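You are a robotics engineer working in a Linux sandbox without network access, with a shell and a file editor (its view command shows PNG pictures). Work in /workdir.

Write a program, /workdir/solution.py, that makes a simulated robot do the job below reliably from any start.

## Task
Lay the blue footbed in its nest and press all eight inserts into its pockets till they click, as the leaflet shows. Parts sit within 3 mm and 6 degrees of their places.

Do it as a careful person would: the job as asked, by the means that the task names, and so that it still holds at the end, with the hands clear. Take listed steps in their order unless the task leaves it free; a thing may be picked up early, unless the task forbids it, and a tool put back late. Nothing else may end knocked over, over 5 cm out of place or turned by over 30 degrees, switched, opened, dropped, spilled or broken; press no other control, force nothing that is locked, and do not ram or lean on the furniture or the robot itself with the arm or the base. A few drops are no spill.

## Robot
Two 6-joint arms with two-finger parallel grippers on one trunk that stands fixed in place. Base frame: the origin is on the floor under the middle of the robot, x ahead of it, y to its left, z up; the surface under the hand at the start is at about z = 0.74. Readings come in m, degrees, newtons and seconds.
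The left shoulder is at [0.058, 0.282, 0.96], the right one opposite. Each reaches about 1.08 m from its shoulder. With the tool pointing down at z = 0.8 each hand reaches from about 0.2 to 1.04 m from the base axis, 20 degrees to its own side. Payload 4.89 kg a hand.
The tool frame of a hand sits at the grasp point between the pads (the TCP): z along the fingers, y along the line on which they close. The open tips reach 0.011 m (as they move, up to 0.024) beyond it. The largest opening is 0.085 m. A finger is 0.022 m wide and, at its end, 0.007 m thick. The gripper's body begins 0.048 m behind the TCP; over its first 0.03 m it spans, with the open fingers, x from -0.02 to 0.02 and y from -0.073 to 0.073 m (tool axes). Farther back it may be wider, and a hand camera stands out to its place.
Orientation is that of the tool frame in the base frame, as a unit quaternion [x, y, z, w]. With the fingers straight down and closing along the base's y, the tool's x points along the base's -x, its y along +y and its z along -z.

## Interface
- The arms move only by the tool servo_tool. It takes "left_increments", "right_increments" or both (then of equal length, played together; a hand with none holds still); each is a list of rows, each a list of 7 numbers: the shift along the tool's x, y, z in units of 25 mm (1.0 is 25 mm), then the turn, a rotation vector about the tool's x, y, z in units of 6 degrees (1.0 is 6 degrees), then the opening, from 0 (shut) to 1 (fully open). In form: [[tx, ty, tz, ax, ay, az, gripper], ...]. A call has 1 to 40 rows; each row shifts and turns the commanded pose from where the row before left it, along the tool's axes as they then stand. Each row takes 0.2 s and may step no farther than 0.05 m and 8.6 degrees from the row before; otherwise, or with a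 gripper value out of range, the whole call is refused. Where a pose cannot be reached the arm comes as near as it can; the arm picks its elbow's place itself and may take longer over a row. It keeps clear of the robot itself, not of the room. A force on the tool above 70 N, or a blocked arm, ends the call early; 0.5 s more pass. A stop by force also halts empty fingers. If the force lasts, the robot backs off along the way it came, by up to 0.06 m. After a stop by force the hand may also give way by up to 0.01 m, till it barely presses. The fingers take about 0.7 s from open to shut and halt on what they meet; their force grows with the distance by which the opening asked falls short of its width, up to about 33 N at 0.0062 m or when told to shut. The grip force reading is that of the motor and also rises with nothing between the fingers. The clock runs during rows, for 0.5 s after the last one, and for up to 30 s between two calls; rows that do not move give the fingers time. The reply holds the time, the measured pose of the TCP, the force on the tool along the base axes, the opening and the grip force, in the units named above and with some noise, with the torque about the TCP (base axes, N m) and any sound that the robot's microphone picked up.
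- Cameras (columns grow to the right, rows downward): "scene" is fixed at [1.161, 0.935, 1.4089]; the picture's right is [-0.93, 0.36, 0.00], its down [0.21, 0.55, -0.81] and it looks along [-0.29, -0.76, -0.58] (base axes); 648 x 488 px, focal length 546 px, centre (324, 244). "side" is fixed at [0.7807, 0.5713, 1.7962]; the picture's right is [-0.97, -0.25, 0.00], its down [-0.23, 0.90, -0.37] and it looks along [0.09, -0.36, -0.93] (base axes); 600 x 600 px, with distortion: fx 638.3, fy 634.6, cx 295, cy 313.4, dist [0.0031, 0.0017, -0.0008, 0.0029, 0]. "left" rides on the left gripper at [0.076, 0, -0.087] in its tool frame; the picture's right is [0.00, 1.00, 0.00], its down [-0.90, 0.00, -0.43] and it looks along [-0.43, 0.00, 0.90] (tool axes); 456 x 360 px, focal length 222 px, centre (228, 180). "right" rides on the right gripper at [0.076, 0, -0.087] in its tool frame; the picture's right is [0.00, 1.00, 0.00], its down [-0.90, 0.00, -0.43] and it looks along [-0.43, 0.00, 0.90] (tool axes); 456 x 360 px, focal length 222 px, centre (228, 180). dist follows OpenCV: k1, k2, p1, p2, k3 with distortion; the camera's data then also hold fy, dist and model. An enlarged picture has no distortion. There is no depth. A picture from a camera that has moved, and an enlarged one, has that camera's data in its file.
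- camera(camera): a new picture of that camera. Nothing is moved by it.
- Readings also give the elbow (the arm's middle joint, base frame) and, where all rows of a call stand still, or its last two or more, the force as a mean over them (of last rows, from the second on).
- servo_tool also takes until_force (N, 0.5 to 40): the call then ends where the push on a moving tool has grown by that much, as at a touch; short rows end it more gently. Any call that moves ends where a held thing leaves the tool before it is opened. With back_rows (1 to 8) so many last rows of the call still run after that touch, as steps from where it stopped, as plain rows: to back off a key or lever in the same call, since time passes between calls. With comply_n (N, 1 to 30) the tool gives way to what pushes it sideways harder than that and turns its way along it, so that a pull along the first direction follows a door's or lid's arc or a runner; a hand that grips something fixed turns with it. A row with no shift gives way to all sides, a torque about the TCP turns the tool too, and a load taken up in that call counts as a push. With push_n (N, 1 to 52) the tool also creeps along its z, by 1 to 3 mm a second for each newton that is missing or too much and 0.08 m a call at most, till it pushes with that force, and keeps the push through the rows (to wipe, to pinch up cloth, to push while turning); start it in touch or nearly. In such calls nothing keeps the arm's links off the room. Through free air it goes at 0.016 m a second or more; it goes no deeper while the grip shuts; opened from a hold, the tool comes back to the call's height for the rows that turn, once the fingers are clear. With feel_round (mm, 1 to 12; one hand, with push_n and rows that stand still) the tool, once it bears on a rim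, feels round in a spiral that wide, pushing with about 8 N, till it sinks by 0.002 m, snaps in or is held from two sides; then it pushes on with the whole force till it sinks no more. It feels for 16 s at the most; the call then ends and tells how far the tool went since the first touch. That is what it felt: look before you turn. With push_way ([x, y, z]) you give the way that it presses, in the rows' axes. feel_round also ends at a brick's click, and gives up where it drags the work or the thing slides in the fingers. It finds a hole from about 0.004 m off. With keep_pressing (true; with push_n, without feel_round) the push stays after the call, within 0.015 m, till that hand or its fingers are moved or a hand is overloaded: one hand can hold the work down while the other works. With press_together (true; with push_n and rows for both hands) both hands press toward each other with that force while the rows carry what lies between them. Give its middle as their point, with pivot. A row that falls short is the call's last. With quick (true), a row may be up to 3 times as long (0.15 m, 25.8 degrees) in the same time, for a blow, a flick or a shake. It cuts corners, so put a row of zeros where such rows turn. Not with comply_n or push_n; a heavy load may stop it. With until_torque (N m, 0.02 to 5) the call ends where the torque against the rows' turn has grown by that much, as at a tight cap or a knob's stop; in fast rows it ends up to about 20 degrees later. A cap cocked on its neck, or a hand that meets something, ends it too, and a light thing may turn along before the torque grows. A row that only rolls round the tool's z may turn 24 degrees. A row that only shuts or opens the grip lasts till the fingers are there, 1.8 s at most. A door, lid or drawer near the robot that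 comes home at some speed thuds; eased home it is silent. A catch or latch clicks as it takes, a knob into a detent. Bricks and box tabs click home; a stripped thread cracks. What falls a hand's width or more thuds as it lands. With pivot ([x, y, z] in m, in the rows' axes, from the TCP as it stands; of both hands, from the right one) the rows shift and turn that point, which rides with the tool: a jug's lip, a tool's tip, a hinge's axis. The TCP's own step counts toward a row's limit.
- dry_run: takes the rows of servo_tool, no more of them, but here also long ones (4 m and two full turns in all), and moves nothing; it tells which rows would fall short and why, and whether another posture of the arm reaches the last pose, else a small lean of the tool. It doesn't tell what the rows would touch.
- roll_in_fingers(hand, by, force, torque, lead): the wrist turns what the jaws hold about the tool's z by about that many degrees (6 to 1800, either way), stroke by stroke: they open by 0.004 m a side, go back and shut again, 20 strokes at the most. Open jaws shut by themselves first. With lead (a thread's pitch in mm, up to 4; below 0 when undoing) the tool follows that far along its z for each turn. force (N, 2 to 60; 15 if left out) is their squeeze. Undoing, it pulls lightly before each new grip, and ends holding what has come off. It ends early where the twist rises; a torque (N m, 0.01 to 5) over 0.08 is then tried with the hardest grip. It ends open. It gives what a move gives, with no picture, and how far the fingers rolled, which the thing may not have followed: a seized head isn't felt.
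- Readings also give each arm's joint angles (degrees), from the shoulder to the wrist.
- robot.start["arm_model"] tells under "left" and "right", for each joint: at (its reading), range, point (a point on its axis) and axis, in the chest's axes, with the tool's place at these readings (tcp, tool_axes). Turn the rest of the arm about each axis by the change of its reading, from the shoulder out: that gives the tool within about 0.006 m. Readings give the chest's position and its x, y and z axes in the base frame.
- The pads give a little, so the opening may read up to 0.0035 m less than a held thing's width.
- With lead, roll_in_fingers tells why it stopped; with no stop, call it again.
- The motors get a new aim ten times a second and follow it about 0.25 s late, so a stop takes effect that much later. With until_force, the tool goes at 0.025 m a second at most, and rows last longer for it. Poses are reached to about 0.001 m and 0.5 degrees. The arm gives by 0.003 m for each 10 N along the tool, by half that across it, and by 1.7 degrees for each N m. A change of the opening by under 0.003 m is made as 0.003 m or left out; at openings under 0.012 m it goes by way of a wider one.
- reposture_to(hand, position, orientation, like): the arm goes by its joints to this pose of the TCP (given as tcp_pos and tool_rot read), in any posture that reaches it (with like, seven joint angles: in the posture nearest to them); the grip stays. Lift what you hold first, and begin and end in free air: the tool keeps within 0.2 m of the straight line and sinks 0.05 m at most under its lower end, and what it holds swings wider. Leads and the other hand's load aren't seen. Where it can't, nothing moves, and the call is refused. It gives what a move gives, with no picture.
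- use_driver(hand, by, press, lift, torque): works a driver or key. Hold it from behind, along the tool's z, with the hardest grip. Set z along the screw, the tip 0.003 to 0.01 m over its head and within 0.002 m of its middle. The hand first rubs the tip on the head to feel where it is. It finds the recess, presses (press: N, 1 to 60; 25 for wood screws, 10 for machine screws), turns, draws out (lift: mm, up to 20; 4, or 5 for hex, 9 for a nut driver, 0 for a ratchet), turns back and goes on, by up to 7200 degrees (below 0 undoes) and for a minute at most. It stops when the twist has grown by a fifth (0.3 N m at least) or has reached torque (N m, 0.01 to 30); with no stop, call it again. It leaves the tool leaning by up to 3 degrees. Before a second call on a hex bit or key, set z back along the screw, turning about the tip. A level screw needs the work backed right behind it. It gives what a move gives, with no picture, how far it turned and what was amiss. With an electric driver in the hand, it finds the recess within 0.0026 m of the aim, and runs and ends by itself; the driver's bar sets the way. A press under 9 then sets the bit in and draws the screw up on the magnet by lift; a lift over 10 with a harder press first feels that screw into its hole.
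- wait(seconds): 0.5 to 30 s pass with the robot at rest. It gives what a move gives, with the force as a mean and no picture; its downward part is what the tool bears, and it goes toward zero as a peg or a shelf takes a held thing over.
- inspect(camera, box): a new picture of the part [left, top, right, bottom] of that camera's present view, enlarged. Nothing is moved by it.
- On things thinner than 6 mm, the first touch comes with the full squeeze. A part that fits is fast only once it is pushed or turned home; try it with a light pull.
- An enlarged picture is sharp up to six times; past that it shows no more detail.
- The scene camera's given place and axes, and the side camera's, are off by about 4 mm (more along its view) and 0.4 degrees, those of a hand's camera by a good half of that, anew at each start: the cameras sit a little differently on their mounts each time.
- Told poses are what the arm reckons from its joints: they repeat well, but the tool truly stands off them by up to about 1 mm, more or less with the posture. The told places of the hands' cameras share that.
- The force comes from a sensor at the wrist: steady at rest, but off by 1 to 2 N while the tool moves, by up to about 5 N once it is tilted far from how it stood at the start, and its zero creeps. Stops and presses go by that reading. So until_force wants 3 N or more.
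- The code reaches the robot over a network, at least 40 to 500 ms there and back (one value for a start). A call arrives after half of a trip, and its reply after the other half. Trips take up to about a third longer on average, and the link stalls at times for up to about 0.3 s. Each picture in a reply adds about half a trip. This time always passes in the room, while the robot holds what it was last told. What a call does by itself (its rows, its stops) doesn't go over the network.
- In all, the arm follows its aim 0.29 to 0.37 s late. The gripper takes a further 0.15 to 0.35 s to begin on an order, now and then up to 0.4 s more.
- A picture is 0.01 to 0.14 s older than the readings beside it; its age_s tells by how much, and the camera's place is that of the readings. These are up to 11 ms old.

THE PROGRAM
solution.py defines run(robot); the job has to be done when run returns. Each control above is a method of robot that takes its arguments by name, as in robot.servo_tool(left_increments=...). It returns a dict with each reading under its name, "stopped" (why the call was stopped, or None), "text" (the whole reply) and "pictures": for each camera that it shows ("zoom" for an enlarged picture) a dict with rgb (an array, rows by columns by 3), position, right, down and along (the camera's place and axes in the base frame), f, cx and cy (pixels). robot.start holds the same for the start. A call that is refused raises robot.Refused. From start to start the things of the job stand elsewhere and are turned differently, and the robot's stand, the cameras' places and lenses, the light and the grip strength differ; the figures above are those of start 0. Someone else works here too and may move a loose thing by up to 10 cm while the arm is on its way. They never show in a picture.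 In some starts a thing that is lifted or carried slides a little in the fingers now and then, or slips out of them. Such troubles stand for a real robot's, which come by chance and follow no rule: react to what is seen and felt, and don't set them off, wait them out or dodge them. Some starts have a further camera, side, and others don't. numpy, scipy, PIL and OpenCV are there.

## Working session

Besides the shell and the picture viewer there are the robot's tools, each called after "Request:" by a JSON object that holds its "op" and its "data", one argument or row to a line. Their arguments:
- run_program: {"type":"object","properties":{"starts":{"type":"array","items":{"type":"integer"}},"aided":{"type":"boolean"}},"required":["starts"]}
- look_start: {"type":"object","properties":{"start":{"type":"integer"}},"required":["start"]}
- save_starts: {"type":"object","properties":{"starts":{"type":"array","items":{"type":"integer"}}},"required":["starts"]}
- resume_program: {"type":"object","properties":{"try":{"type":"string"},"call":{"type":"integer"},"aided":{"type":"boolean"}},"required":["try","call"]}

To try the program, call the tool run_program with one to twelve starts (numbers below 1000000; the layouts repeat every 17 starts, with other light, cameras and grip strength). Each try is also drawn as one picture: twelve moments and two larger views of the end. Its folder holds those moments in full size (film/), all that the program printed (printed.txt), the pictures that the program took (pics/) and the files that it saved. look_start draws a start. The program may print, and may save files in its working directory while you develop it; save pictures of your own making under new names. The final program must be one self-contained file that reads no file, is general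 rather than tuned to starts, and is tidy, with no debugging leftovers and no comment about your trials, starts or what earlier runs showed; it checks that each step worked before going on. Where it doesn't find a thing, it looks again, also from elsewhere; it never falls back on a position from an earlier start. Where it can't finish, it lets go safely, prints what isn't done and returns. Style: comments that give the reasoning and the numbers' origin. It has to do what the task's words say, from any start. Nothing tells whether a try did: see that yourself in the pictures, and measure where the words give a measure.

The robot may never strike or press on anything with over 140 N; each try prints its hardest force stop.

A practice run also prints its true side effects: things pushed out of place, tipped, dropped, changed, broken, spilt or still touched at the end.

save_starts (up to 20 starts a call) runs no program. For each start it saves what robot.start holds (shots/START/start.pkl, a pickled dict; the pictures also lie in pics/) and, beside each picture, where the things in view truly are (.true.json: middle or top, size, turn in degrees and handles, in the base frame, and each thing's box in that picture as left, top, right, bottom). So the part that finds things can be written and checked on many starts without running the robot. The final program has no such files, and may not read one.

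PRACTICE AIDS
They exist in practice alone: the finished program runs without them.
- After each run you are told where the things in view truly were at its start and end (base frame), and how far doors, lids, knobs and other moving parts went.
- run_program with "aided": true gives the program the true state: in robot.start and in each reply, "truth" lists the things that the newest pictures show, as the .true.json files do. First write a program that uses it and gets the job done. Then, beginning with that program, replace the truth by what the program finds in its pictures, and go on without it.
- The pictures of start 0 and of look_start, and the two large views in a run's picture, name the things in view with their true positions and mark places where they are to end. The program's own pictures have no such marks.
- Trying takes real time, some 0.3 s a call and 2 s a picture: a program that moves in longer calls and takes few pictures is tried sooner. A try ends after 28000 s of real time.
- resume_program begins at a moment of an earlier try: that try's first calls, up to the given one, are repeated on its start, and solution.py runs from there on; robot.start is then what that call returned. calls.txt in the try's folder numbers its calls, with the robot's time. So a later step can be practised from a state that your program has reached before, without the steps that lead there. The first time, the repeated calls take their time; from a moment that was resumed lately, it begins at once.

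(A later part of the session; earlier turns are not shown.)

```bash
cd /workdir && cat src/80_job.py
```

```text
# --------------------------------------------------------------------------------------- job
TABLE = 0.74    # as told; the height that is worked with is felt on the nest
# Hand poses from which the camera covers the table; 1.06 m is over the leaflet's top edge.
SURVEYS = [
    [Pose([0.62, 0.12, 1.08], pointing_down(0, -8)), Pose([0.80, 0.05, 1.06], pointing_down(0)),
     Pose([0.88, 0.38, 1.06], pointing_down(0, 10))],
    [Pose([0.85, 0.55, 1.06], pointing_down(-40, 10)), Pose([0.65, 0.35, 1.06], pointing_down(-40)),
     Pose([0.60, 0.00, 1.06], pointing_down(-40))],
]
OUTLOOK = Pose([0.70, 0.12, 1.08], pointing_down(-10, 35))  # shows what stands at the table's far side
PARKED = [0.36, -0.36, 1.08]    # the right hand, out of the left one's way and view
LEVELS = [0, BOARD.thick, NEST_PLATE.thick, FOOTBED_BOARD.thick, NEST_PLATE.thick + FOOTBED.thick]
LIKELY = 0.85   # search score: a perfect match gets 2, its edges or its colour alone at most 1
ROUNDS = 10     # allowed for each step; bringing a part nearer or turning it over takes one


def misfit(pose, home, part):
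    """How far a part is from its home: sideways and up (m), in yaw and in tilt (degrees)."""
    off = home.inverse() @ pose
    yaw = min(abs(wrap(off.yaw - twin)) for twin in part.twins) if part.twins else 0.0
    return np.hypot(*off.t[:2]), off.t[2], yaw, off.tilt


def resting(part, pose, z):
    """The pose, raised or lowered so that the part's lowest point is at the height z."""
    return pose.raised(z - (pose @ part.corners)[:, 2].min())


class Job:
    def __init__(self, robot):
        self.robot = robot
        self.arm = Arm(robot, "left")
        self.eye = Eye(self.arm)
        self.room = Room(self.arm, TABLE)
        self.hand = Hand(self.arm, self.eye, self.room)
        self.prepared = False
        self.nest = None        # the pose of its plate, while that is known
        self.bed = None         # the footbed's pose, while it is known to lie in the nest
        self.seated = []        # the slots that are done
        self.views = []         # the latest survey
        self.cast = np.zeros(2)
        self.last_seen = {}     # by part
        self.shunned = []       # holds that have failed, as (part, tool pose)
        self.setbacks = 0

    # Finding things

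    def survey(self, poses):
        self.arm.jaws, self.views = FULLY_OPEN, []
        for pose in poses:
            self.hand.travel(pose)
            self.views.append(self.eye.wide())
        self.cast = colour_cast(self.views)

    def loose(self, views, part):
        """Likely places of the part in these views, other than where it is already seated."""
        height = {FOOTBED: 0.02, NEST_MARK: 0.012}.get(part, 0.014)
        floor = 0.5 if part is NEST_MARK else LIKELY    # the mark has no colour of its own
        known = [self.bed @ slot.place for slot in self.seated if slot.part is part and self.bed]
        found = []
        for score, pose in best_places(views, part, self.room.table + height, self.cast, 4):
            if score > floor and all(np.linalg.norm((pose.t - other.t)[:2]) > 0.012 for other in known + found):
                found.append(pose)
        return found

    def leads(self, part):
        """Places worth a closer look: where it was last, then what old and new surveys show."""
        if part in self.last_seen:
            yield self.last_seen[part].t
        for poses in [None] + SURVEYS:
            if poses:
                self.survey(poses)
            yield from [pose.t for pose in self.loose(self.views, part)[:3]]

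    def locate(self, part):
        """Finds a part and measures it from two sides. Returns its shape as it lies, its pose, and the views."""
        distance = 0.2 if part.radius < 0.1 else 0.27
        side = (0, 25, -25)[self.setbacks % 3]  # new sides after each setback
        for lead in self.leads(part):
            self.hand.look_from(lead, distance, side - 28)
            around = self.eye.wide()
            hits = self.loose([around], part)
            if not hits:
                continue
            near = next((hit for hit in hits if np.linalg.norm((hit.t - lead)[:2]) < 0.02), hits[0])
            if np.linalg.norm((near.t - lead)[:2]) > 0.02:
                self.hand.look_from(near.t, distance, side - 28)
                around = self.eye.wide()
            views = [around if part is FOOTBED else self.hand.picture(part, near, 0.02)]
            self.hand.look_from(near.t, distance, side + 28)
            views.append(self.hand.picture(part, near, 0.02))
            shapes = [part, RIB_ON_SIDE] if part is RIB_PART else [part]
            shape, pose, share = max(((shape, *exact_pose(shape, views, near.t, self.cast)) for shape in shapes),
                                     key=lambda result: result[2])
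            if share > 0.55 and self.plausible(shape, pose):
                self.last_seen[part] = pose = self.levelled(shape, pose, share, views)
                self.note_inserts([around], part, pose)
                return shape, pose, views
        raise Setback("it can't be found")

    def plausible(self, part, pose):
        """An empty pocket has an insert's outline, too, but doesn't stand over the footbed."""
        if self.bed and part is not FOOTBED:
            x, y, z = self.bed.inverse() @ pose.t
            if cv2.pointPolygonTest(np.float32(SOLE), (x, y), False) > 0:
                return z > 1.5 * MM
        return 0.005 < pose.t[2] - self.room.table < 0.05

    def levelled(self, part, pose, share, views):
        """Most parts lie flat on something of known height; two views tell it only to a millimetre."""
        if pose.tilt < 6:
            flat, agrees = fit(part.all_edges, Pose.flat(pose.t, pose.yaw), within(1, 1, 0.01, 1), views, 2 * MM)
            if agrees > share - 0.1:
                tops = self.room.table + part.thick + np.array(LEVELS)
                top = min(tops, key=lambda z: abs(z - flat.t[2]))
                return flat.at_height(top) if abs(top - flat.t[2]) < 2.5 * MM else flat
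        return pose

    def find_mark(self):
        """The pose of the mark on the nest."""
        for lead in self.leads(NEST_MARK):
            self.hand.look_from(lead, 0.25, 0)
            view = self.eye.wide()
            covers = [self.last_seen[FOOTBED] @ FOOTBED.corners] if FOOTBED in self.last_seen else []
            stiffness = within(10, 0.3 if self.prepared else 5, 0.2, 4)
            marks = [fit(NEST_MARK.edges, pose, stiffness, [view], 8 * MM, covers)
                     for pose in self.loose([view], NEST_MARK)]
            mark, share = max(marks, key=lambda result: result[1], default=(None, 0))
            if share > 0.65:
                return Pose.flat(mark.t, mark.yaw)
        raise Setback("the nest can't be found")

    # Keeping track of what stands where

    def note_inserts(self, views, wanted=None, at=None, name="inserts"):
        """Enters the loose inserts as obstacles; wide views place them to about 2 mm."""
        self.room.solids[name] = solids = []
        for part in {slot.part for slot in SLOTS if slot not in self.seated}:
            count = sum(slot.part is part and slot not in self.seated for slot in SLOTS)
            for pose in self.loose(views, part)[:count]:
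                if part is not wanted or np.linalg.norm((pose.t - at.t)[:2]) > 0.012:
                    solids.append(Solid(part, pose.raised(3 * MM), 2 * MM))

    def note_bed(self, pose):
        """Seated inserts are entered 1 mm low: a finger that sets a neighbour may come down on them."""
        self.bed = pose
        FOOTBED.fill(self.seated)
        self.room.solids["footbed"] = [] if pose is None else (
            [Solid(FOOTBED, pose)] + [Solid(slot.part, pose @ slot.place.raised(-MM)) for slot in self.seated])

    def note_nest(self, pose):
        self.nest = self.last_seen[NEST_MARK] = pose
        self.room.solids["nest"] = [Solid(NEST_PLATE, pose)] + [Solid(PIN, pose @ pin) for pin in PIN_PLACES]
        self.room.ground = np.vstack([self.room.ground, pose @ NEST_PLATE.corners])

    def note_surroundings(self, outlook):
        """Enters the leaflet, the inserts' board, the mat and the crumpled cloth."""
        room = self.room
        leaflet, share = find_leaflet([outlook] + self.views, room.table)
        if share < 0.4:
            raise Setback("the leaflet, which the hand has to keep clear of, can't be found")
        room.solids["leaflet"] = [Solid(LEAFLET, leaflet)]
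        room.table_yaw = leaflet.yaw    # it stands along the table's far side
        room.ground = find_patch(self.views, "mat", room.table, self.cast)
        cloth = find_patch(self.views, "yellow", room.table + 0.02, self.cast)
        if len(cloth):
            middle = cloth.mean(0)
            heap = Part("yellow", resample((cloth - middle)[:, :2], 5 * MM), thick=0.06)
            room.solids["cloth"] = [Solid(heap, Pose(middle).at_height(room.table + heap.thick))]
        boards = [fit(BOARD.edges, pose, within(10, 0.5, 0.1, 4), self.views, 8 * MM)
                  for _, pose in best_places(self.views, BOARD, room.table + BOARD.thick, self.cast)[:6]]
        board, share = max(boards, key=lambda result: result[1])
        if share > 0.5:
            board = Pose.flat([*board.t[:2], room.table + BOARD.thick], board.yaw)
            room.solids["board"] = [Solid(BOARD, board)]
            room.ground = np.vstack([room.ground, board @ BOARD.corners])

    def free_places(self, part, pose, count, suits=lambda place: True):
        self.note_inserts(self.views, name="inserts in the survey")
        places = ((cost, place) for cost, place in self.room.free_places(part, pose) if suits(place))
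        places = list(itertools.islice(places, count))
        del self.room.solids["inserts in the survey"]
        return places

    def plan(self, part, pose, grips, goals):
        return self.room.plan(pose, grips, goals, [tool for other, tool in self.shunned if other is part])

    def take(self, part, pose, plan):
        """The hold counts as failed until the part has been let go where it should be."""
        if not plan:
            raise Setback("there is no way to take it")
        self.shunned.append((part, pose @ plan.hold))
        self.hand.take(part, pose, plan)

    def bring(self, part, shape, pose, plan):
        self.take(shape, pose, plan)
        self.last_seen[part] = self.hand.set_down(plan.goal)
        self.shunned.pop()

    # Getting ready

    def prepare(self):
        """Surveys the table, feels its height on the nest, and calibrates the camera there."""
        hand, eye = self.hand, self.eye
        eye.mount, self.arm.jaws = Pose(), FULLY_OPEN
        hand.travel(OUTLOOK.shifted([0, (0, 0.15, -0.1)[self.setbacks % 3], 0]))
        outlook = eye.wide()
        self.survey(SURVEYS[self.setbacks % 2])
        self.note_surroundings(outlook)
        mark = self.find_mark()
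        height = hand.touch(mark @ [[x, 0.005, 0] for x in (0, -0.04, 0.04, -0.08, 0.08)])
        views, self.arm.jaws = [], FULLY_OPEN
        for yaw in (80, 0, -80):
            hand.travel(hand.within_bounds(Pose(mark.t + 0.05 * direction(yaw) + 0.1 * UP, pointing_down(yaw))))
            views.append(eye.wide())
        mark = eye.calibrate(views, NEST_MARK.edges, mark.at_height(height) @ MARK_PLACE)
        if min(fit(NEST_MARK.edges, mark, within(0.1, 0.1, 0.05, 0.05), [view], MM)[1] for view in views) < 0.6:
            raise Setback("the views of the nest don't agree")
        self.room.table = height - NEST_PLATE.thick
        for view in [outlook] + self.views:
            view.camera = view.told @ eye.mount
        self.note_surroundings(outlook)
        self.note_nest(mark @ MARK_PLACE.inverse())
        self.prepared = True

    # The footbed

    def lay_footbed(self):
        """One round of it: finds it in the nest, or lays it there, or brings it nearer."""
        room = self.room
        _, pose, views = self.locate(FOOTBED)
        if self.lies_in_nest(pose, views):
            return
        if self.nest is None:
            self.note_nest(self.find_mark().at_height(room.table + NEST_PLATE.thick))
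        if "footbed's board" not in room.solids:
            room.solids["footbed's board"] = [Solid(FOOTBED_BOARD, pose.raised(-FOOTBED.thick))]
            room.ground = np.vstack([room.ground, pose @ FOOTBED.corners])

        def by_waist(place, most_lean):
            plan = room.plan(place, GRIPS[FOOTBED], [(0, self.nest @ BED_PLACE)])
            return plan if plan and plan.hold.tilt < most_lean else None

        plan = by_waist(pose, 18)
        if plan:
            self.hand.take(FOOTBED, pose, plan)
            self.last_seen[FOOTBED] = self.set_in_nest()
        else:
            places = self.free_places(FOOTBED, pose, 30, lambda place: by_waist(place, 10))
            self.bring(FOOTBED, FOOTBED, pose, self.plan(FOOTBED, pose, GRIPS[FOOTBED] + RIM_GRIPS, places))

    def lies_in_nest(self, pose, views):
        """Whether the plate shows all round the footbed, which lies flat on it between the pins."""
        under = Pose.flat([*pose.t[:2], self.room.table + NEST_PLATE.thick], pose.yaw)
        nest, share = fit(NEST_PLATE.edges, under, within(3, 0.3, 0.1, 2), views, 4 * MM, [pose @ FOOTBED.corners])
        side, up, yaw, tilt = misfit(pose, nest @ BED_PLACE, FOOTBED)
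        if share < 0.5 or side > 2.5 * MM or abs(up) > 1.7 * MM or yaw > 1.5 or tilt > 1.2:
            return False
        self.note_nest(under)
        self.note_bed(under @ BED_PLACE)
        return True

    def set_in_nest(self):
        """Sets the held footbed between the pins and lets go. Returns where it then lies.

        It hides the nest from straight above, so the last look is from 8 cm to the side.
        """
        hand = self.hand
        for _ in range(3):
            tools = [hand.aloft(hand.tool_for(self.nest @ Pose([0, y, 0.02]))) for y in (0.08, -0.08)]
            hand.travel(min(tools, key=lambda tool: np.linalg.norm(tool.t - self.arm.pose.t)
                            + (not self.room.allows(tool))))
            view = self.eye.wide()
            mark, share = fit(NEST_MARK.edges, self.nest @ MARK_PLACE, within(3, 0.2, 0.1, 1), [view],
                              4 * MM, [hand.measure_load(view)])
            if share < 0.6:
                self.nest = None
                raise Setback("the nest is no longer where it was")
            home = mark @ MARK_PLACE.inverse() @ BED_PLACE
            hand.travel(hand.tool_for(home))
            hand.measure_load(self.eye.wide())
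            if hand.lower(home.raised(-MM)) < 3.5 * MM:     # the pins are 11 mm high
                break
        return hand.let_go()

    def measure_bed(self, view, cover):
        """Takes the footbed's place from the view that shows the insert, so that its errors cancel."""
        pose, share = fit(FOOTBED.all_edges, self.bed, within(2, 0.01, 0.01, 0.5), [view], 3 * MM, [cover])
        if share < 0.5:
            raise Setback("the footbed is no longer where it was")
        self.note_bed(pose)

    # The inserts

    def insert(self, slot):
        """One round of it: sets it and presses it home, or else lays it where that can be done."""
        part = slot.part
        shape, pose, _ = self.locate(part)
        if shape is part:
            for other in SLOTS:
                if other.part is part and other not in self.seated and self.in_pocket(other, pose):
                    return self.press(other)
            plan = self.plan(part, pose, GRIPS[part], self.entries(slot))
            if plan:
                self.take(part, pose, plan)
                if not self.in_pocket(slot, self.enter(slot, self.bed.inverse() @ plan.goal)):
                    raise Setback("it lies beside its pocket")
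                self.shunned.pop()
                return self.press(slot)
        places = self.free_places(shape, pose, 60)
        plan = shape is not part and self.plan(shape, pose, GRIPS[shape], self.rolls(shape, places))
        self.bring(part, shape, pose, plan or self.plan(shape, pose, GRIPS[shape], places))

    def rolls(self, shape, places):
        """Goals that lay flat a part that is on its side: taken with the hand leaning one way, it
        is put down with the hand leaning the other way, past its tipping point of 37 degrees."""
        return [(cost + gap / 2, resting(shape, place @ Pose(R=turn([roll, 0, 0])), self.room.table + gap * MM))
                for cost, place in places for roll in (-62, 62) for gap in (2, 4, 6)]

    def tipped(self, slot, pose, degrees, depth=0.0):
        """The pose, tipped so that the hand leans outward, at that depth in the pocket."""
        across = direction(heading(pose.t - self.arm.base) - 90)
        return resting(slot.part, Pose(pose.t, turn(degrees * across) @ pose.R), self.bed.t[2] + slot.rim - depth)

    def entries(self, slot):
        """Poses in which the insert may be let go, with their costs.

        Best is level and 1 mm into the pocket or more. For a far pocket it may be tipped
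        outward with the hand, and next to seated inserts it may have to drop from the rim.
        """
        home = self.bed @ slot.place
        return [(2 * tip + 6 * (1 - depth), self.tipped(slot, home @ Pose(R=turn(yaw * UP)), tip, depth * MM))
                for yaw in slot.part.twins or range(0, 360, 15) for tip in (0, 3, 6) for depth in (1, 0)]

    def enter(self, slot, place):
        """Sets the held insert into its pocket and lets go. Returns where it then lies.

        `place` is the planned pose in the footbed's frame. Where the insert lands on the rim,
        it is tried again a little to each side, along the pads, where the camera is least sure.
        """
        arm, hand, part = self.arm, self.hand, slot.part
        for aside in (0, 0.7 * MM, -0.7 * MM, 0):
            hand.travel(hand.tool_for(self.bed @ place))
            view = self.eye.close((self.bed @ place).t + 0.008 * UP, 0.055)
            self.measure_bed(view, hand.measure_load(view))
            goal = (self.bed @ place).shifted(aside * arm.aim.R[:, 0])
            rims = [self.tipped(slot, goal, tip) for tip in (0, 2, 4)]
            rim = next((rim for rim in rims if arm.reaches(hand.tool_for(rim))), rims[-1])
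            # As deep as the fingers allow, but short of the snap.
            fingers = hand.tool_for(rim) @ hand_points(arm.jaws, hand.grip.loose)
            depth = np.clip(self.room.gap(fingers) - 0.5 * MM, MM, slot.rim + 3.5 * MM)
            sunk = depth - hand.lower(rim.raised(-depth))
            if sunk < -3 * MM:
                raise Setback("it can't be brought down to its pocket")
            if sunk > min(0.7 * MM, depth - 0.6 * MM):
                break
        pose = self.last_seen[part] = hand.let_go()
        view = hand.picture(part, pose, 0.025)
        # It has dropped to its snap, or else it has stayed where it was let go.
        pose, share = max((fit(part.edges, prior, within(1.5, 1, 4, 3 if part.twins else 0.01), [view], 3 * MM)
                           for prior in (pose.at_height((self.bed @ slot.place).t[2] + SNAP), pose)),
                          key=lambda result: result[1])
        if share < 0.5:
            raise Setback("it isn't where it was let go")
        self.measure_bed(view, pose @ part.corners)
        return pose

    def in_pocket(self, slot, pose):
        side, up, yaw, tilt = misfit(pose, self.bed @ slot.place, slot.part)
        return side < 2.5 * MM and up < POCKET_DEPTH + 2 * MM and yaw < 5 and tilt < 15

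    def press(self, slot):
        """Presses on the insert's middle with the fingertips, harder each time, until it snaps."""
        arm, home = self.arm, self.bed @ slot.place
        arm.jaws = 0.024 if slot.part is RING_PART else 0.0     # the ring is pressed on both sides
        roll, snaps = arm.posture(arm.aim)[1], arm.snaps
        tool = min((fingertips_on(home.t, yaw, lean, arm.jaws) for yaw in range(0, 360, 15) for lean in range(0, 17, 2)),
                   key=lambda tool: self.room.trouble(tool, arm.jaws) + tool.tilt / 4
                   + abs(arm.posture(tool)[1] - roll) / 200)
        self.hand.travel(tool)
        self.hand.move(tool.raised(0.012))
        for force in (18, 32):
            arm.feel(tool.raised(-0.012), force)
            if arm.snaps > snaps:
                break
        proud = arm.pose.t[2] - tool.t[2]
        self.hand.move(self.hand.aloft(tool))
        # One that has snapped earlier is silent, and is told by its height alone.
        if abs(proud) > (1.25 if arm.snaps > snaps else 0.6) * SNAP:
            raise Setback("it didn't click home")
        self.seated.append(slot)
        self.last_seen.pop(slot.part, None)
        # After the last insert the footbed is looked at once more.
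        self.note_bed(self.bed if len(self.seated) < len(SLOTS) else None)

    # The whole

    def clear_hand(self):
        """Puts back what the hand still holds after a setback, and rises."""
        hand, arm = self.hand, self.arm
        if hand.part:
            part = RIB_PART if hand.part is RIB_ON_SIDE else hand.part
            self.last_seen[part] = hand.set_down(hand.origin) if arm.gripping else arm.pose @ hand.held
            hand.part = None
        hand.move(hand.aloft(arm.aim))

    def next_step(self):
        if not self.prepared:
            return "find the nest", self.prepare
        if self.bed is None:
            return "lay the footbed in its nest", self.lay_footbed
        for slot in SLOTS:
            if slot not in self.seated:
                return f"press in the {slot.name}", functools.partial(self.insert, slot)
        return None, None

    def work(self):
        """Does the steps in their order. Returns the step at which it had to give up, or None."""
        rounds, tidy = collections.Counter(), True
        while True:
            name, step = self.next_step()
            if step is None or rounds[name] == ROUNDS:
                return name
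            rounds[name] += 1
            try:
                if not tidy:
                    self.clear_hand()
                tidy = False
                step()
                tidy = True
            except (Setback, self.robot.Refused) as setback:
                print(f"To {name}: {setback}.")
                self.setbacks += 1
                self.arm.aim = self.arm.pose
                self.note_bed(None)     # it may have been moved, so it is looked at again
            if self.bed:
                rounds["lay the footbed in its nest"] = 0

    def withdraw(self):
        try:
            self.clear_hand()
            self.hand.travel(SURVEYS[0][0])
        except (Setback, self.robot.Refused) as setback:
            print(f"To withdraw the hand: {setback}.")


def run(robot):
    right = Arm(robot, "right")
    right.line(Pose(PARKED, right.pose.R), step=0.045)
    job = Job(robot)
    undone = job.work()
    job.withdraw()
    missing = ", ".join(slot.name for slot in SLOTS if slot not in job.seated)
    print(f"Could not {undone}. Inserts not pressed in: {missing or 'none'}." if undone
          else "The footbed lies in its nest with all eight inserts clicked home.")
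```

```bash
cd /workdir && cat dev/trace.py dev/sum.py dev/lv.py dev/ed.py dev/build.sh; dev/build.sh dev/trace.py; python3 -c "import solution"
```

```text
# ---- dev tracing
import pickle, time, traceback
LOG=[]; OUT=open('trace.txt','w'); STATE={}
def say(*a):
    arm=STATE.get('arm'); print('[%d v%d]'%(STATE.get('calls',0),len(LOG)),*a,file=OUT,flush=True)
def P(p): return '(%.1f %.1f %.1f y%.1f t%.1f)'%(*(p.t*1e3),p.yaw,p.tilt) if p is not None else 'None'
def D(a,b):
    s,r=a.offset_from(b); return 'd(%.2f %.2f %.2f | %.1f %.1f %.1f)'%(*(s*1e3),*r)
def wrapm(cls,name,after=None,before=None):
    f=getattr(cls,name)
    def g(self,*a,**k):
        b=before(self,*a,**k) if before else None
        r=f(self,*a,**k)
        if after: after(self,r,b,*a,**k)
        return r
    setattr(cls,name,g)
wrapm(Eye,'as_view',lambda s,v,b,*a: LOG.append(('v',{k:((x.t,x.R) if isinstance(x,Pose) else x) for k,x in v.__dict__.items() if k!='tone'})))
def _read(s,r,b,reply):
    STATE['reply']=reply
    for l in reply['text'].split('\n'):
        if l.startswith('heard') or (l.startswith('stopped') and 'as much as was asked' not in l) or not (l.startswith(('left','right','chest','time','stopped')) or reply['time']==0): say('   text:',l[:200])
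wrapm(Arm,'read',_read)
def F(s): r=STATE['reply']; return 'F%s op %.1f gf %.1f'%(r['left_wrist_force'],s.opening*1e3,r['left_grip_force'])
wrapm(Arm,'feel',lambda s,r,b,goal,force=3: say('  feel',force,r,D(s.pose,goal),F(s)))
wrapm(Arm,'set_jaws',lambda s,r,b,o: say('  jaws %.1f'%(o*1e3),F(s),D(s.pose,s.aim)))
wrapm(Arm,'trust_reading',before=lambda s: say('  astray',D(s.pose,s.aim)) if np.linalg.norm(s.pose.t-s.aim.t)>.0013 or np.linalg.norm(s.pose.offset_from(s.aim)[1])>.7 else None)
_fit=fit
def fit(*a,**k):
    r=_fit(*a,**k); STATE.setdefault('fits',[]).append(r)
    if a[0] is NEST_MARK.edges and r[1]>.3: say('  markfit',D(r[0],a[1]),'%.2f'%r[1])
    return r
def last(): return STATE['fits'][-1]
_ex=exact_pose
def exact_pose(part,views,near,cast):
    r=_ex(part,views,near,cast); say(' exact',part.colour,P(r[0]),'%.2f'%r[1]); return r
wrapm(Eye,'calibrate',lambda s,r,b,*a: say(' calibrated',P(r),D(s.mount,Pose())))
wrapm(Room,'plan',lambda s,r,b,pose,grips,goals,*a: say(' plan',len(goals),r and ('cost %.1f w %.1f bite %.1f'%(r.cost,r.grip.width*1e3,r.grip.bite*1e3),'take',P(pose@r.hold),'goal',P(r.goal))) if a or r is None and 0 else None)
wrapm(Hand,'take',lambda s,r,b,part,pose,plan: say(' took',D(last()[0],pose),'%.2f'%last()[1],F(s.arm)))
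def _ml(s,r,b,v):
    sh=[x[1] for x in STATE['fits'][b[1]:]]; say(' in hand',D(s.held,b[0]),np.round(sh,2),F(s.arm))
wrapm(Hand,'measure_load',_ml,lambda s,v:(s.held,len(STATE['fits'])))
wrapm(Job,'measure_bed',lambda s,r,b,*a: say(' bed',D(s.bed,b),'%.2f'%last()[1]),lambda s,*a:s.bed)
wrapm(Job,'in_pocket',lambda s,r,b,slot,pose: say(' pocket',r,D(pose,s.bed@slot.place)) if np.linalg.norm(pose.t-(s.bed@slot.place).t)<.03 else None)
wrapm(Job,'next_step',lambda s,r,b: say('==',r[0],'t',STATE['reply']['time']))
wrapm(Job,'find_mark',lambda s,r,b: say(' mark',P(r)))
wrapm(Job,'note_surroundings',lambda s,r,b,o: say(' room',{k:[P(x.to_own.inverse()) for x in v][:1] for k,v in s.room.solids.items()},len(s.room.ground)))
_si=Setback.__init__
def _init(s,*a): _si(s,*a); say('!! SETBACK',*a)
Setback.__init__=_init
wrapm(Job,'levelled',lambda s,r,b,part,pose,share,v: say(' levelled',D(r,pose),'%.2f'%last()[1]) if r is not pose else say(' not level'))
wrapm(Job,'lies_in_nest',lambda s,r,b,pose,v: say(' in nest',r,D(last()[0]@BED_PLACE,pose),'%.2f'%last()[1]))
_fl=find_leaflet
def find_leaflet(*a):
    r=_fl(*a); say(' leaflet %.2f'%r[1]); return r
_feel=Arm.feel
def feel(s,goal,force=3.0):
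    STATE['pre']=s.pose.offset_from(s.aim)[0]*1e3; return _feel(s,goal,force)
Arm.feel=feel
wrapm(Hand,'lower',lambda s,r,b,g: say('  lowered short %.2f'%(r*1e3),'pre',np.round(STATE['pre'],2),'goal',P(g)))
class Counting:
    def __init__(s,r): s.r=r
    def __getattr__(s,n):
        x=getattr(s.r,n)
        if n in('start','Refused'): return x
        def g(**k): STATE['calls']=STATE.get('calls',0)+1; return x(**k)
        return g
_run=run
def run(robot):
    try: _run(Counting(robot))
    finally: pickle.dump(LOG,open('log.pkl','wb'))
import sys,glob,re
run=int(sys.argv[1]); sts=sys.argv[2:]
for d in sorted(glob.glob(f'/workdir/runs/{run:03d}_start*'),key=lambda d:int(d.split('start')[1])):
    s=d.split('start')[1]
    if sts and s not in sts: continue
    T=open(d+'/trace.txt').read().split('\n'); out=[]
    for l in T:
        m=re.match(r'\[(\d+) v(\d+)\] +(.*)',l)
        if not m: continue
        c,v,t=m.groups()
        if t.startswith('=='): out.append('|'+(re.sub(r'.*(the) ','',t.split(' t ')[0])[:3] if 'None' not in t else 'END'+t.split(' t ')[1]))
        elif t.startswith('!!'): out.append(f'!![{c} v{v}] {t[11:60]}')
        elif t.startswith('leaflet'): out.append('L'+t[8:])
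        elif t.startswith('in nest True'): out.append('N'+t[-4:])
        elif t.startswith('lowered'): out.append('s%.1f'%float(t.split()[2]))
        elif t.startswith('pocket'): g=re.findall(r'-?[\d.]+',t); out.append('p(%.1f %.1f)'%((float(g[0])**2+float(g[1])**2)**.5,float(g[2])))
        elif t.startswith('feel 32'): out.append('F32')
    print(s,' '.join(out))
from logs import *
from mont import mont
import glob
def views(run,start): return [v for t,v in load(glob.glob(f'/workdir/runs/{run:03d}_start{start}/log.pkl')[0])]
def bgr(v,g=1.3): return np.clip(v.rgb[...,::-1]*g,0,255).astype('uint8')
def P(p): return '(%.1f %.1f %.1f y%.1f t%.1f)'%(*(p.t*1e3),p.yaw,p.tilt)
if __name__=='__main__':
    V=views(int(sys.argv[1]),int(sys.argv[2])); idx=[int(a)-1 for a in sys.argv[3:]]
    ims=[]
    for i in idx:
        im=bgr(V[i]).copy(); cv2.putText(im,'v%d'%(i+1),(4,16),0,.5,(0,255,255),1); ims.append(im)
    mont(ims,'/tmp/a.png',min(3,len(ims)),(456,360))
def sub(path, old, new, count=1):
    path='/workdir/src/'+path if not path.startswith('/') else path
    s=open(path).read(); assert s.count(old)>=1,(path,old); assert count!=1 or s.count(old)==1,(path,old,s.count(old)); open(path,'w').write(s.replace(old,new))
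def between(path,a,b,new):
    path='/workdir/src/'+path
    s=open(path).read(); i=s.index(a); j=s.index(b,i+1) if b else len(s); open(path,'w').write(s[:i]+new+s[j:])
#!/bin/sh
# usage: build.sh [dev tail ...]
cd /workdir; cat src/[0-9]*.py > dev/sol.py; cat dev/sol.py "$@" > solution.py; python3 -m py_compile solution.py
```

Request:
{"op": "run_program", "data": {
  "starts": [3,6,7,12,10,11,13,14,15]
}}

```text
start 3: the program ran to its end; ended at 503 s after 269 calls; force stops 0; side effects: none; picture: runs/014_start3/film.png
truly, at the start (base frame, m): footbed nest middle [0.906, 0.204, 0.751], turned 117.0 degrees; blue footbed middle [1.122, 0.411, 0.76], turned -17.0 degrees; heel ring middle [0.733, 0.035, 0.752], turned -115.0 degrees; arch rib middle [0.713, 0.135, 0.75], turned -108.0 degrees; arch rib middle [0.658, 0.043, 0.752], turned -138.0 degrees; green ball cushion middle [0.802, -0.099, 0.752], turned -127.0 degrees; yellow ball cushion middle [0.849, 0.043, 0.751], turned 59.0 degrees; purple toe cushion middle [0.751, -0.048, 0.752], turned -130.0 degrees; pink toe cushion middle [0.863, -0.038, 0.752], turned -144.0 degrees; heel plug middle [0.795, 0.076, 0.754], turned 126.0 degrees; yellow cloth middle [0.656, -0.202, 0.756], its own corners [[0.622, -0.174, 0.759], [0.561, -0.271, 0.741], [0.658, -0.136, 0.751], [0.731, -0.177, 0.745]], 23% lying open; cushion board middle [0.766, -0.002, 0.744], turned -135.0 degrees
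truly, at the end (base frame, m): footbed nest middle [0.906, 0.204, 0.751], turned 117.0 degrees; blue footbed middle [0.907, 0.204, 0.756], turned 117.0 degrees; heel ring middle [0.941, 0.111, 0.76], turned -105.0 degrees; arch rib middle [0.929, 0.175, 0.76], turned -64.0 degrees; arch rib middle [0.912, 0.166, 0.76], turned -63.0 degrees; green ball cushion middle [0.866, 0.234, 0.76], turned 116.0 degrees; yellow ball cushion middle [0.906, 0.258, 0.76], turned 116.0 degrees; purple toe cushion middle [0.84, 0.284, 0.76], turned 116.0 degrees; pink toe cushion middle [0.88, 0.304, 0.76], turned 116.0 degrees; heel plug middle [0.941, 0.111, 0.761], turned 132.0 degrees; cushion board middle [0.766, -0.002, 0.744], turned -135.0 degrees
The footbed lies in its nest with all eight inserts clicked home.

start 6: the program ran to its end; ended at 623 s after 262 calls; force stops 0; side effects: none; picture: runs/014_start6/film.png
truly, at the start (base frame, m): footbed nest middle [0.879, 0.219, 0.751], turned -79.0 degrees; blue footbed middle [1.091, 0.361, 0.76], turned -52.0 degrees; heel ring middle [0.665, -0.033, 0.752], turned -135.0 degrees; arch rib middle [0.616, 0.121, 0.744], turned 16.0 degrees; arch rib middle [0.623, 0.008, 0.752], turned -138.0 degrees; green ball cushion middle [0.785, -0.164, 0.752], turned 138.0 degrees; yellow ball cushion middle [0.862, -0.06, 0.752], turned -57.0 degrees; purple toe cushion middle [0.716, -0.083, 0.752], turned -130.0 degrees; pink toe cushion middle [0.802, -0.086, 0.752], turned 47.0 degrees; heel plug middle [0.765, 0.072, 0.746], turned 28.0 degrees; yellow cloth middle [0.621, -0.237, 0.756], its own corners [[0.586, -0.209, 0.759], [0.526, -0.306, 0.741], [0.622, -0.171, 0.751], [0.695, -0.212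, 0.745]], 23% lying open; cushion board middle [0.73, -0.037, 0.744], turned -135.0 degrees
truly, at the end (base frame, m): footbed nest middle [0.879, 0.219, 0.751], turned -79.0 degrees; blue footbed middle [0.879, 0.218, 0.756], turned -80.0 degrees; heel ring middle [0.872, 0.317, 0.76], turned -110.0 degrees; arch rib middle [0.884, 0.256, 0.76], turned 100.0 degrees; arch rib middle [0.866, 0.252, 0.76], turned -80.0 degrees; green ball cushion middle [0.909, 0.178, 0.76], turned -80.0 degrees; yellow ball cushion middle [0.864, 0.166, 0.76], turned -80.0 degrees; purple toe cushion middle [0.919, 0.122, 0.76], turned -80.0 degrees; pink toe cushion middle [0.876, 0.115, 0.76], turned -79.0 degrees; heel plug middle [0.872, 0.317, 0.761], turned 54.0 degrees; cushion board middle [0.731, -0.037, 0.744], turned -135.0 degrees; yellow cloth middle [0.621, -0.237, 0.756], its own corners [[0.586, -0.209, 0.759], [0.526, -0.306, 0.741], [0.622, -0.171, 0.751], [0.695, -0.212, 0.745]], 23% lying open
To press in the first arch rib: there is no way to take it.
To press in the first arch rib: there is no way to take it.
The footbed lies in its nest with all eight inserts clicked home.

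start 7: the program ran to its end; ended at 588 s after 253 calls; force stops 0; side effects: none; picture: runs/014_start7/film.png
truly, at the start (base frame, m): footbed nest middle [0.842, 0.279, 0.751], turned -35.0 degrees; blue footbed middle [1.068, 0.487, 0.76], turned -16.0 degrees; heel ring middle [0.629, 0.074, 0.752], turned -135.0 degrees; arch rib middle [0.698, 0.236, 0.744], turned -29.0 degrees; arch rib middle [0.588, 0.114, 0.752], turned -138.0 degrees; green ball cushion middle [0.731, -0.028, 0.752], turned -127.0 degrees; yellow ball cushion middle [0.741, 0.083, 0.752], turned -141.0 degrees; purple toe cushion middle [0.68, 0.023, 0.752], turned -130.0 degrees; pink toe cushion middle [0.694, 0.156, 0.752], turned -169.0 degrees; heel plug middle [0.783, 0.132, 0.746], turned 61.0 degrees; yellow cloth middle [0.585, -0.131, 0.756], its own corners [[0.551, -0.103, 0.759], [0.491, -0.2, 0.741], [0.587, -0.065, 0.751], [0.66, -0.106, 0.745]], 23% lying open; cushion board middle [0.695, 0.069, 0.744], turned -135.0 degrees
truly, at the end (base frame, m): footbed nest middle [0.842, 0.279, 0.751], turned -35.0 degrees; blue footbed middle [0.843, 0.279, 0.756], turned -35.0 degrees; heel ring middle [0.768, 0.344, 0.76], turned -109.0 degrees; arch rib middle [0.809, 0.294, 0.76], turned -35.0 degrees; arch rib middle [0.82, 0.31, 0.76], turned -35.0 degrees; green ball cushion middle [0.893, 0.273, 0.76], turned -34.0 degrees; yellow ball cushion middle [0.869, 0.232, 0.76], turned -35.0 degrees; purple toe cushion middle [0.939, 0.241, 0.76], turned -35.0 degrees; pink toe cushion middle [0.914, 0.205, 0.76], turned -35.0 degrees; heel plug middle [0.768, 0.344, 0.761], turned 69.0 degrees; cushion board middle [0.695, 0.069, 0.744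], turned -135.0 degrees; yellow cloth middle [0.585, -0.131, 0.756], its own corners [[0.551, -0.103, 0.759], [0.491, -0.2, 0.741], [0.587, -0.065, 0.751], [0.66, -0.106, 0.745]], 23% lying open
The footbed lies in its nest with all eight inserts clicked home.

start 12: the program ran to its end; ended at 500 s after 247 calls; force stops 0; side effects: none; picture: runs/014_start12/film.png
truly, at the start (base frame, m): footbed nest middle [0.913, 0.187, 0.751], turned -140.0 degrees; blue footbed middle [1.125, 0.377, 0.76], turned -26.0 degrees; heel ring middle [0.773, 0.018, 0.752], turned -144.0 degrees; arch rib middle [0.687, 0.108, 0.744], turned -137.0 degrees; arch rib middle [0.612, 0.041, 0.75], turned -55.0 degrees; green ball cushion middle [0.767, -0.134, 0.752], turned -127.0 degrees; yellow ball cushion middle [0.87, -0.04, 0.75], turned -63.0 degrees; purple toe cushion middle [0.716, -0.083, 0.752], turned -130.0 degrees; pink toe cushion middle [0.816, -0.086, 0.752], turned 159.0 degrees; heel plug middle [0.694, 0.03, 0.754], turned -153.0 degrees; yellow cloth middle [0.621, -0.237, 0.756], its own corners [[0.586, -0.209, 0.759], [0.526, -0.306, 0.741], [0.622, -0.171, 0.751], [0.695, -0.212, 0.745]], 23% lying open; cushion board middle [0.73, -0.037, 0.744], turned -135.0 degrees
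truly, at the end (base frame, m): footbed nest middle [0.913, 0.187, 0.751], turned -140.0 degrees; blue footbed middle [0.914, 0.187, 0.756], turned -140.0 degrees; heel ring middle [0.995, 0.243, 0.76], turned -132.0 degrees; arch rib middle [0.937, 0.216, 0.76], turned 40.0 degrees; arch rib middle [0.949, 0.201, 0.76], turned 40.0 degrees; green ball cushion middle [0.895, 0.14, 0.76], turned -140.0 degrees; yellow ball cushion middle [0.861, 0.174, 0.76], turned -139.0 degrees; purple toe cushion middle [0.852, 0.104, 0.76], turned -140.0 degrees; pink toe cushion middle [0.823, 0.137, 0.76], turned -140.0 degrees; heel plug middle [0.995, 0.243, 0.761], turned -132.0 degrees; cushion board middle [0.731, -0.037, 0.744], turned -135.0 degrees; yellow cloth middle [0.621, -0.237, 0.756], its own corners [[0.586, -0.209, 0.759], [0.526, -0.306, 0.741], [0.622, -0.171, 0.751], [0.695, -0.212, 0.745]], 23% lying open
The footbed lies in its nest with all eight inserts clicked home.

start 10: the program ran to its end; ended at 745 s after 361 calls; force stops 0; side effects: none; picture: runs/014_start10/film.png
truly, at the start (base frame, m): footbed nest middle [0.889, 0.209, 0.751], turned -132.0 degrees; blue footbed middle [1.069, 0.416, 0.76], turned -49.0 degrees; heel ring middle [0.629, 0.003, 0.752], turned -135.0 degrees; arch rib middle [0.76, 0.27, 0.744], turned -177.0 degrees; arch rib middle [0.635, 0.096, 0.752], turned 135.0 degrees; green ball cushion middle [0.731, -0.099, 0.752], turned -127.0 degrees; yellow ball cushion middle [0.741, 0.013, 0.752], turned -141.0 degrees; purple toe cushion middle [0.68, -0.048, 0.752], turned -130.0 degrees; pink toe cushion middle [0.818, 0.003, 0.751], turned -140.0 degrees; heel plug middle [0.685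, 0.045, 0.754], turned 67.0 degrees; yellow cloth middle [0.585, -0.202, 0.756], its own corners [[0.551, -0.174, 0.759], [0.491, -0.271, 0.741], [0.587, -0.136, 0.751], [0.66, -0.177, 0.745]], 23% lying open; cushion board middle [0.695, -0.002, 0.744], turned -135.0 degrees
truly, at the end (base frame, m): footbed nest middle [0.889, 0.209, 0.751], turned -132.0 degrees; blue footbed middle [0.89, 0.209, 0.756], turned -132.0 degrees; heel ring middle [0.964, 0.274, 0.76], turned -97.0 degrees; arch rib middle [0.923, 0.227, 0.76], turned -132.0 degrees; arch rib middle [0.909, 0.24, 0.76], turned -132.0 degrees; green ball cushion middle [0.876, 0.16, 0.76], turned -133.0 degrees; yellow ball cushion middle [0.839, 0.189, 0.76], turned -133.0 degrees; purple toe cushion middle [0.838, 0.118, 0.76], turned -132.0 degrees; pink toe cushion middle [0.806, 0.148, 0.76], turned -133.0 degrees; heel plug middle [0.964, 0.274, 0.761], turned 88.0 degrees; cushion board middle [0.695, -0.002, 0.744], turned -135.0 degrees; yellow cloth middle [0.585, -0.202, 0.756], its own corners [[0.551, -0.174, 0.759], [0.491, -0.271, 0.741], [0.587, -0.136, 0.751], [0.66, -0.177, 0.745]], 23% lying open
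To lay the footbed in its nest: the move was cut short (stopped in row 5 (left hand): the held thing left the tool; the commanded pose is now the measured one).
To lay the footbed in its nest: the move was cut short (stopped in row 5 (left hand): the held thing left the tool; the commanded pose is now the measured one).
To lay the footbed in its nest: the move was cut short (stopped in row 8 (left hand): the held thing left the tool; the commanded pose is now the measured one).
To lay the footbed in its nest: the fingers closed on nothing.
To lay the footbed in its nest: the fingers closed on nothing.
To lay the footbed in its nest: the fingers closed on nothing.
To lay the footbed in its nest: the fingers closed on nothing.
To lay the footbed in its nest: the move was cut short (stopped in row 3 (left hand): the held thing left the tool; the commanded pose is now the measured one).
To press in the green ball cushion: it is no longer where it was seen.
To press in the purple toe cushion: the move was cut short (stopped in row 4 (left hand): the held thing left the tool; the commanded pose is now the measured one).
The footbed lies in its nest with all eight inserts clicked home.

start 11: the program ran to its end; ended at 573 s after 274 calls; force stops 0; side effects: none; picture: runs/014_start11/film.png
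truly, at the start (base frame, m): footbed nest middle [0.877, 0.236, 0.751], turned 139.0 degrees; blue footbed middle [1.108, 0.376, 0.76], turned -59.0 degrees; heel ring middle [0.665, -0.033, 0.752], turned -135.0 degrees; arch rib middle [0.758, 0.159, 0.744], turned -113.0 degrees; arch rib middle [0.623, 0.008, 0.752], turned -138.0 degrees; green ball cushion middle [0.791, -0.124, 0.752], turned 108.0 degrees; yellow ball cushion middle [0.757, -0.011, 0.752], turned 52.0 degrees; purple toe cushion middle [0.716, -0.083, 0.752], turned -130.0 degrees; pink toe cushion middle [0.855, -0.039, 0.752], turned -160.0 degrees; heel plug middle [0.708, 0.019, 0.754], turned -35.0 degrees; yellow cloth middle [0.621, -0.237, 0.756], its own corners [[0.586, -0.209, 0.759], [0.526, -0.306, 0.741], [0.622, -0.171, 0.751], [0.695, -0.212, 0.745]], 23% lying open; cushion board middle [0.73, -0.037, 0.744], turned -135.0 degrees
truly, at the end (base frame, m): footbed nest middle [0.877, 0.236, 0.751], turned 139.0 degrees; blue footbed middle [0.878, 0.236, 0.756], turned 139.0 degrees; heel ring middle [0.945, 0.163, 0.76], turned -116.0 degrees; arch rib middle [0.897, 0.203, 0.76], turned -41.0 degrees; arch rib middle [0.91, 0.217, 0.76], turned -41.0 degrees; green ball cushion middle [0.829, 0.248, 0.76], turned 139.0 degrees; yellow ball cushion middle [0.857, 0.286, 0.76], turned 139.0 degrees; purple toe cushion middle [0.786, 0.285, 0.76], turned 139.0 degrees; pink toe cushion middle [0.815, 0.318, 0.76], turned 139.0 degrees; heel plug middle [0.945, 0.163, 0.761], turned -19.0 degrees; cushion board middle [0.731, -0.037, 0.744], turned -135.0 degrees; yellow cloth middle [0.621, -0.237, 0.756], its own corners [[0.586, -0.209, 0.759], [0.526, -0.306, 0.741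], [0.622, -0.171, 0.751], [0.695, -0.212, 0.745]], 23% lying open
To press in the second arch rib: the move was cut short (stopped in row 6 (left hand): the held thing left the tool; the commanded pose is now the measured one).
To press in the purple toe cushion: it is no longer where it was seen.
The footbed lies in its nest with all eight inserts clicked home.

start 13: the program ran to its end; ended at 603 s after 271 calls; force stops 0; side effects: none; picture: runs/014_start13/film.png
truly, at the start (base frame, m): footbed nest middle [0.86, 0.198, 0.751], turned -52.0 degrees; blue footbed middle [1.127, 0.359, 0.76], turned -41.0 degrees; heel ring middle [0.665, -0.033, 0.752], turned -135.0 degrees; arch rib middle [0.699, 0.105, 0.752], turned -78.0 degrees; arch rib middle [0.626, 0.044, 0.751], turned -44.0 degrees; green ball cushion middle [0.779, -0.136, 0.752], turned 147.0 degrees; yellow ball cushion middle [0.776, -0.023, 0.752], turned -141.0 degrees; purple toe cushion middle [0.716, -0.083, 0.752], turned -130.0 degrees; pink toe cushion middle [0.827, -0.074, 0.752], turned -144.0 degrees; heel plug middle [0.706, -0.01, 0.754], turned 122.0 degrees; yellow cloth middle [0.621, -0.237, 0.756], its own corners [[0.586, -0.209, 0.759], [0.526, -0.306, 0.741], [0.622, -0.171, 0.751], [0.695, -0.212, 0.745]], 23% lying open; cushion board middle [0.73, -0.037, 0.744], turned -135.0 degrees
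truly, at the end (base frame, m): footbed nest middle [0.86, 0.198, 0.751], turned -52.0 degrees; blue footbed middle [0.86, 0.199, 0.756], turned -52.0 degrees; heel ring middle [0.808, 0.283, 0.76], turned -112.0 degrees; arch rib middle [0.847, 0.235, 0.76], turned -52.0 degrees; arch rib middle [0.832, 0.223, 0.76], turned -53.0 degrees; green ball cushion middle [0.906, 0.178, 0.76], turned -52.0 degrees; yellow ball cushion middle [0.871, 0.146, 0.76], turned -52.0 degrees; purple toe cushion middle [0.94, 0.133, 0.76], turned -52.0 degrees; pink toe cushion middle [0.905, 0.106, 0.76], turned -52.0 degrees; heel plug middle [0.808, 0.283, 0.761], turned 143.0 degrees; cushion board middle [0.731, -0.037, 0.744], turned -135.0 degrees; yellow cloth middle [0.621, -0.237, 0.756], its own corners [[0.586, -0.209, 0.759], [0.526, -0.306, 0.741], [0.622, -0.171, 0.751], [0.695, -0.212, 0.745]], 23% lying open
To press in the second arch rib: the move was cut short (stopped in row 9 (left hand): the held thing left the tool; the commanded pose is now the measured one).
The footbed lies in its nest with all eight inserts clicked home.

start 14: the program ran to its end; ended at 494 s after 250 calls; force stops 0; side effects: none; picture: runs/014_start14/film.png
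truly, at the start (base frame, m): footbed nest middle [0.899, 0.261, 0.751], turned 152.0 degrees; blue footbed middle [1.096, 0.38, 0.76], turned -30.0 degrees; heel ring middle [0.825, 0.026, 0.749], turned -77.0 degrees; arch rib middle [0.696, 0.101, 0.752], turned -93.0 degrees; arch rib middle [0.623, 0.034, 0.752], turned 167.0 degrees; green ball cushion middle [0.779, -0.125, 0.752], turned -123.0 degrees; yellow ball cushion middle [0.782, -0.013, 0.752], turned -137.0 degrees; purple toe cushion middle [0.725, -0.078, 0.752], turned -126.0 degrees; pink toe cushion middle [0.836, -0.061, 0.752], turned -140.0 degrees; heel plug middle [0.737, 0.009, 0.754], turned -101.0 degrees; yellow cloth middle [0.621, -0.237, 0.756], its own corners [[0.586, -0.209, 0.759], [0.526, -0.306, 0.741], [0.622, -0.171, 0.751], [0.695, -0.212, 0.745]], 23% lying open; cushion board middle [0.737, -0.031, 0.744], turned -131.0 degrees
truly, at the end (base frame, m): footbed nest middle [0.899, 0.261, 0.751], turned 152.0 degrees; blue footbed middle [0.9, 0.261, 0.756], turned 152.0 degrees; heel ring middle [0.981, 0.205, 0.76], turned -106.0 degrees; arch rib middle [0.935, 0.25, 0.76], turned -28.0 degrees; arch rib middle [0.926, 0.233, 0.76], turned 151.0 degrees; green ball cushion middle [0.849, 0.261, 0.76], turned 151.0 degrees; yellow ball cushion middle [0.868, 0.305, 0.76], turned 152.0 degrees; purple toe cushion middle [0.799, 0.288, 0.76], turned 151.0 degrees; pink toe cushion middle [0.82, 0.327, 0.76], turned 152.0 degrees; heel plug middle [0.981, 0.205, 0.761], turned -88.0 degrees; cushion board middle [0.737, -0.031, 0.744], turned -131.0 degrees; yellow cloth middle [0.621, -0.237, 0.756], its own corners [[0.586, -0.209, 0.759], [0.526, -0.306, 0.741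], [0.622, -0.171, 0.751], [0.695, -0.212, 0.745]], 23% lying open
The footbed lies in its nest with all eight inserts clicked home.

start 15: the program ran to its end; ended at 592 s after 315 calls; force stops 0; side effects: none; picture: runs/014_start15/film.png
truly, at the start (base frame, m): footbed nest middle [0.912, 0.313, 0.751], turned -134.0 degrees; blue footbed middle [1.118, 0.516, 0.76], turned -46.0 degrees; heel ring middle [0.665, 0.109, 0.752], turned -135.0 degrees; arch rib middle [0.657, 0.261, 0.744], turned -134.0 degrees; arch rib middle [0.622, 0.187, 0.75], turned 89.0 degrees; green ball cushion middle [0.79, -0.023, 0.751], turned -16.0 degrees; yellow ball cushion middle [0.798, 0.121, 0.752], turned -127.0 degrees; purple toe cushion middle [0.716, 0.058, 0.752], turned -130.0 degrees; pink toe cushion middle [0.866, 0.098, 0.751], turned -159.0 degrees; heel plug middle [0.698, 0.142, 0.754], turned 76.0 degrees; yellow cloth middle [0.621, -0.096, 0.756], its own corners [[0.586, -0.068, 0.759], [0.526, -0.165, 0.741], [0.622, -0.03, 0.751], [0.695, -0.07, 0.745]], 23% lying open; cushion board middle [0.73, 0.104, 0.744], turned -135.0 degrees
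truly, at the end (base frame, m): footbed nest middle [0.912, 0.313, 0.751], turned -134.0 degrees; blue footbed middle [0.912, 0.313, 0.756], turned -134.0 degrees; heel ring middle [0.988, 0.376, 0.76], turned -103.0 degrees; arch rib middle [0.932, 0.344, 0.76], turned -134.0 degrees; arch rib middle [0.946, 0.33, 0.76], turned 46.0 degrees; green ball cushion middle [0.898, 0.264, 0.76], turned -134.0 degrees; yellow ball cushion middle [0.861, 0.294, 0.76], turned -134.0 degrees; purple toe cushion middle [0.859, 0.223, 0.76], turned -134.0 degrees; pink toe cushion middle [0.827, 0.254, 0.76], turned -134.0 degrees; heel plug middle [0.988, 0.376, 0.761], turned 91.0 degrees; cushion board middle [0.73, 0.104, 0.744], turned -135.0 degrees; yellow cloth middle [0.621, -0.096, 0.756], its own corners [[0.586, -0.068, 0.759], [0.526, -0.165, 0.741], [0.622, -0.03, 0.751], [0.695, -0.07, 0.745]], 23% lying open
To press in the heel ring: it is no longer where it was seen.
To press in the first arch rib: it didn't click home.
The footbed lies in its nest with all eight inserts clicked home.
```

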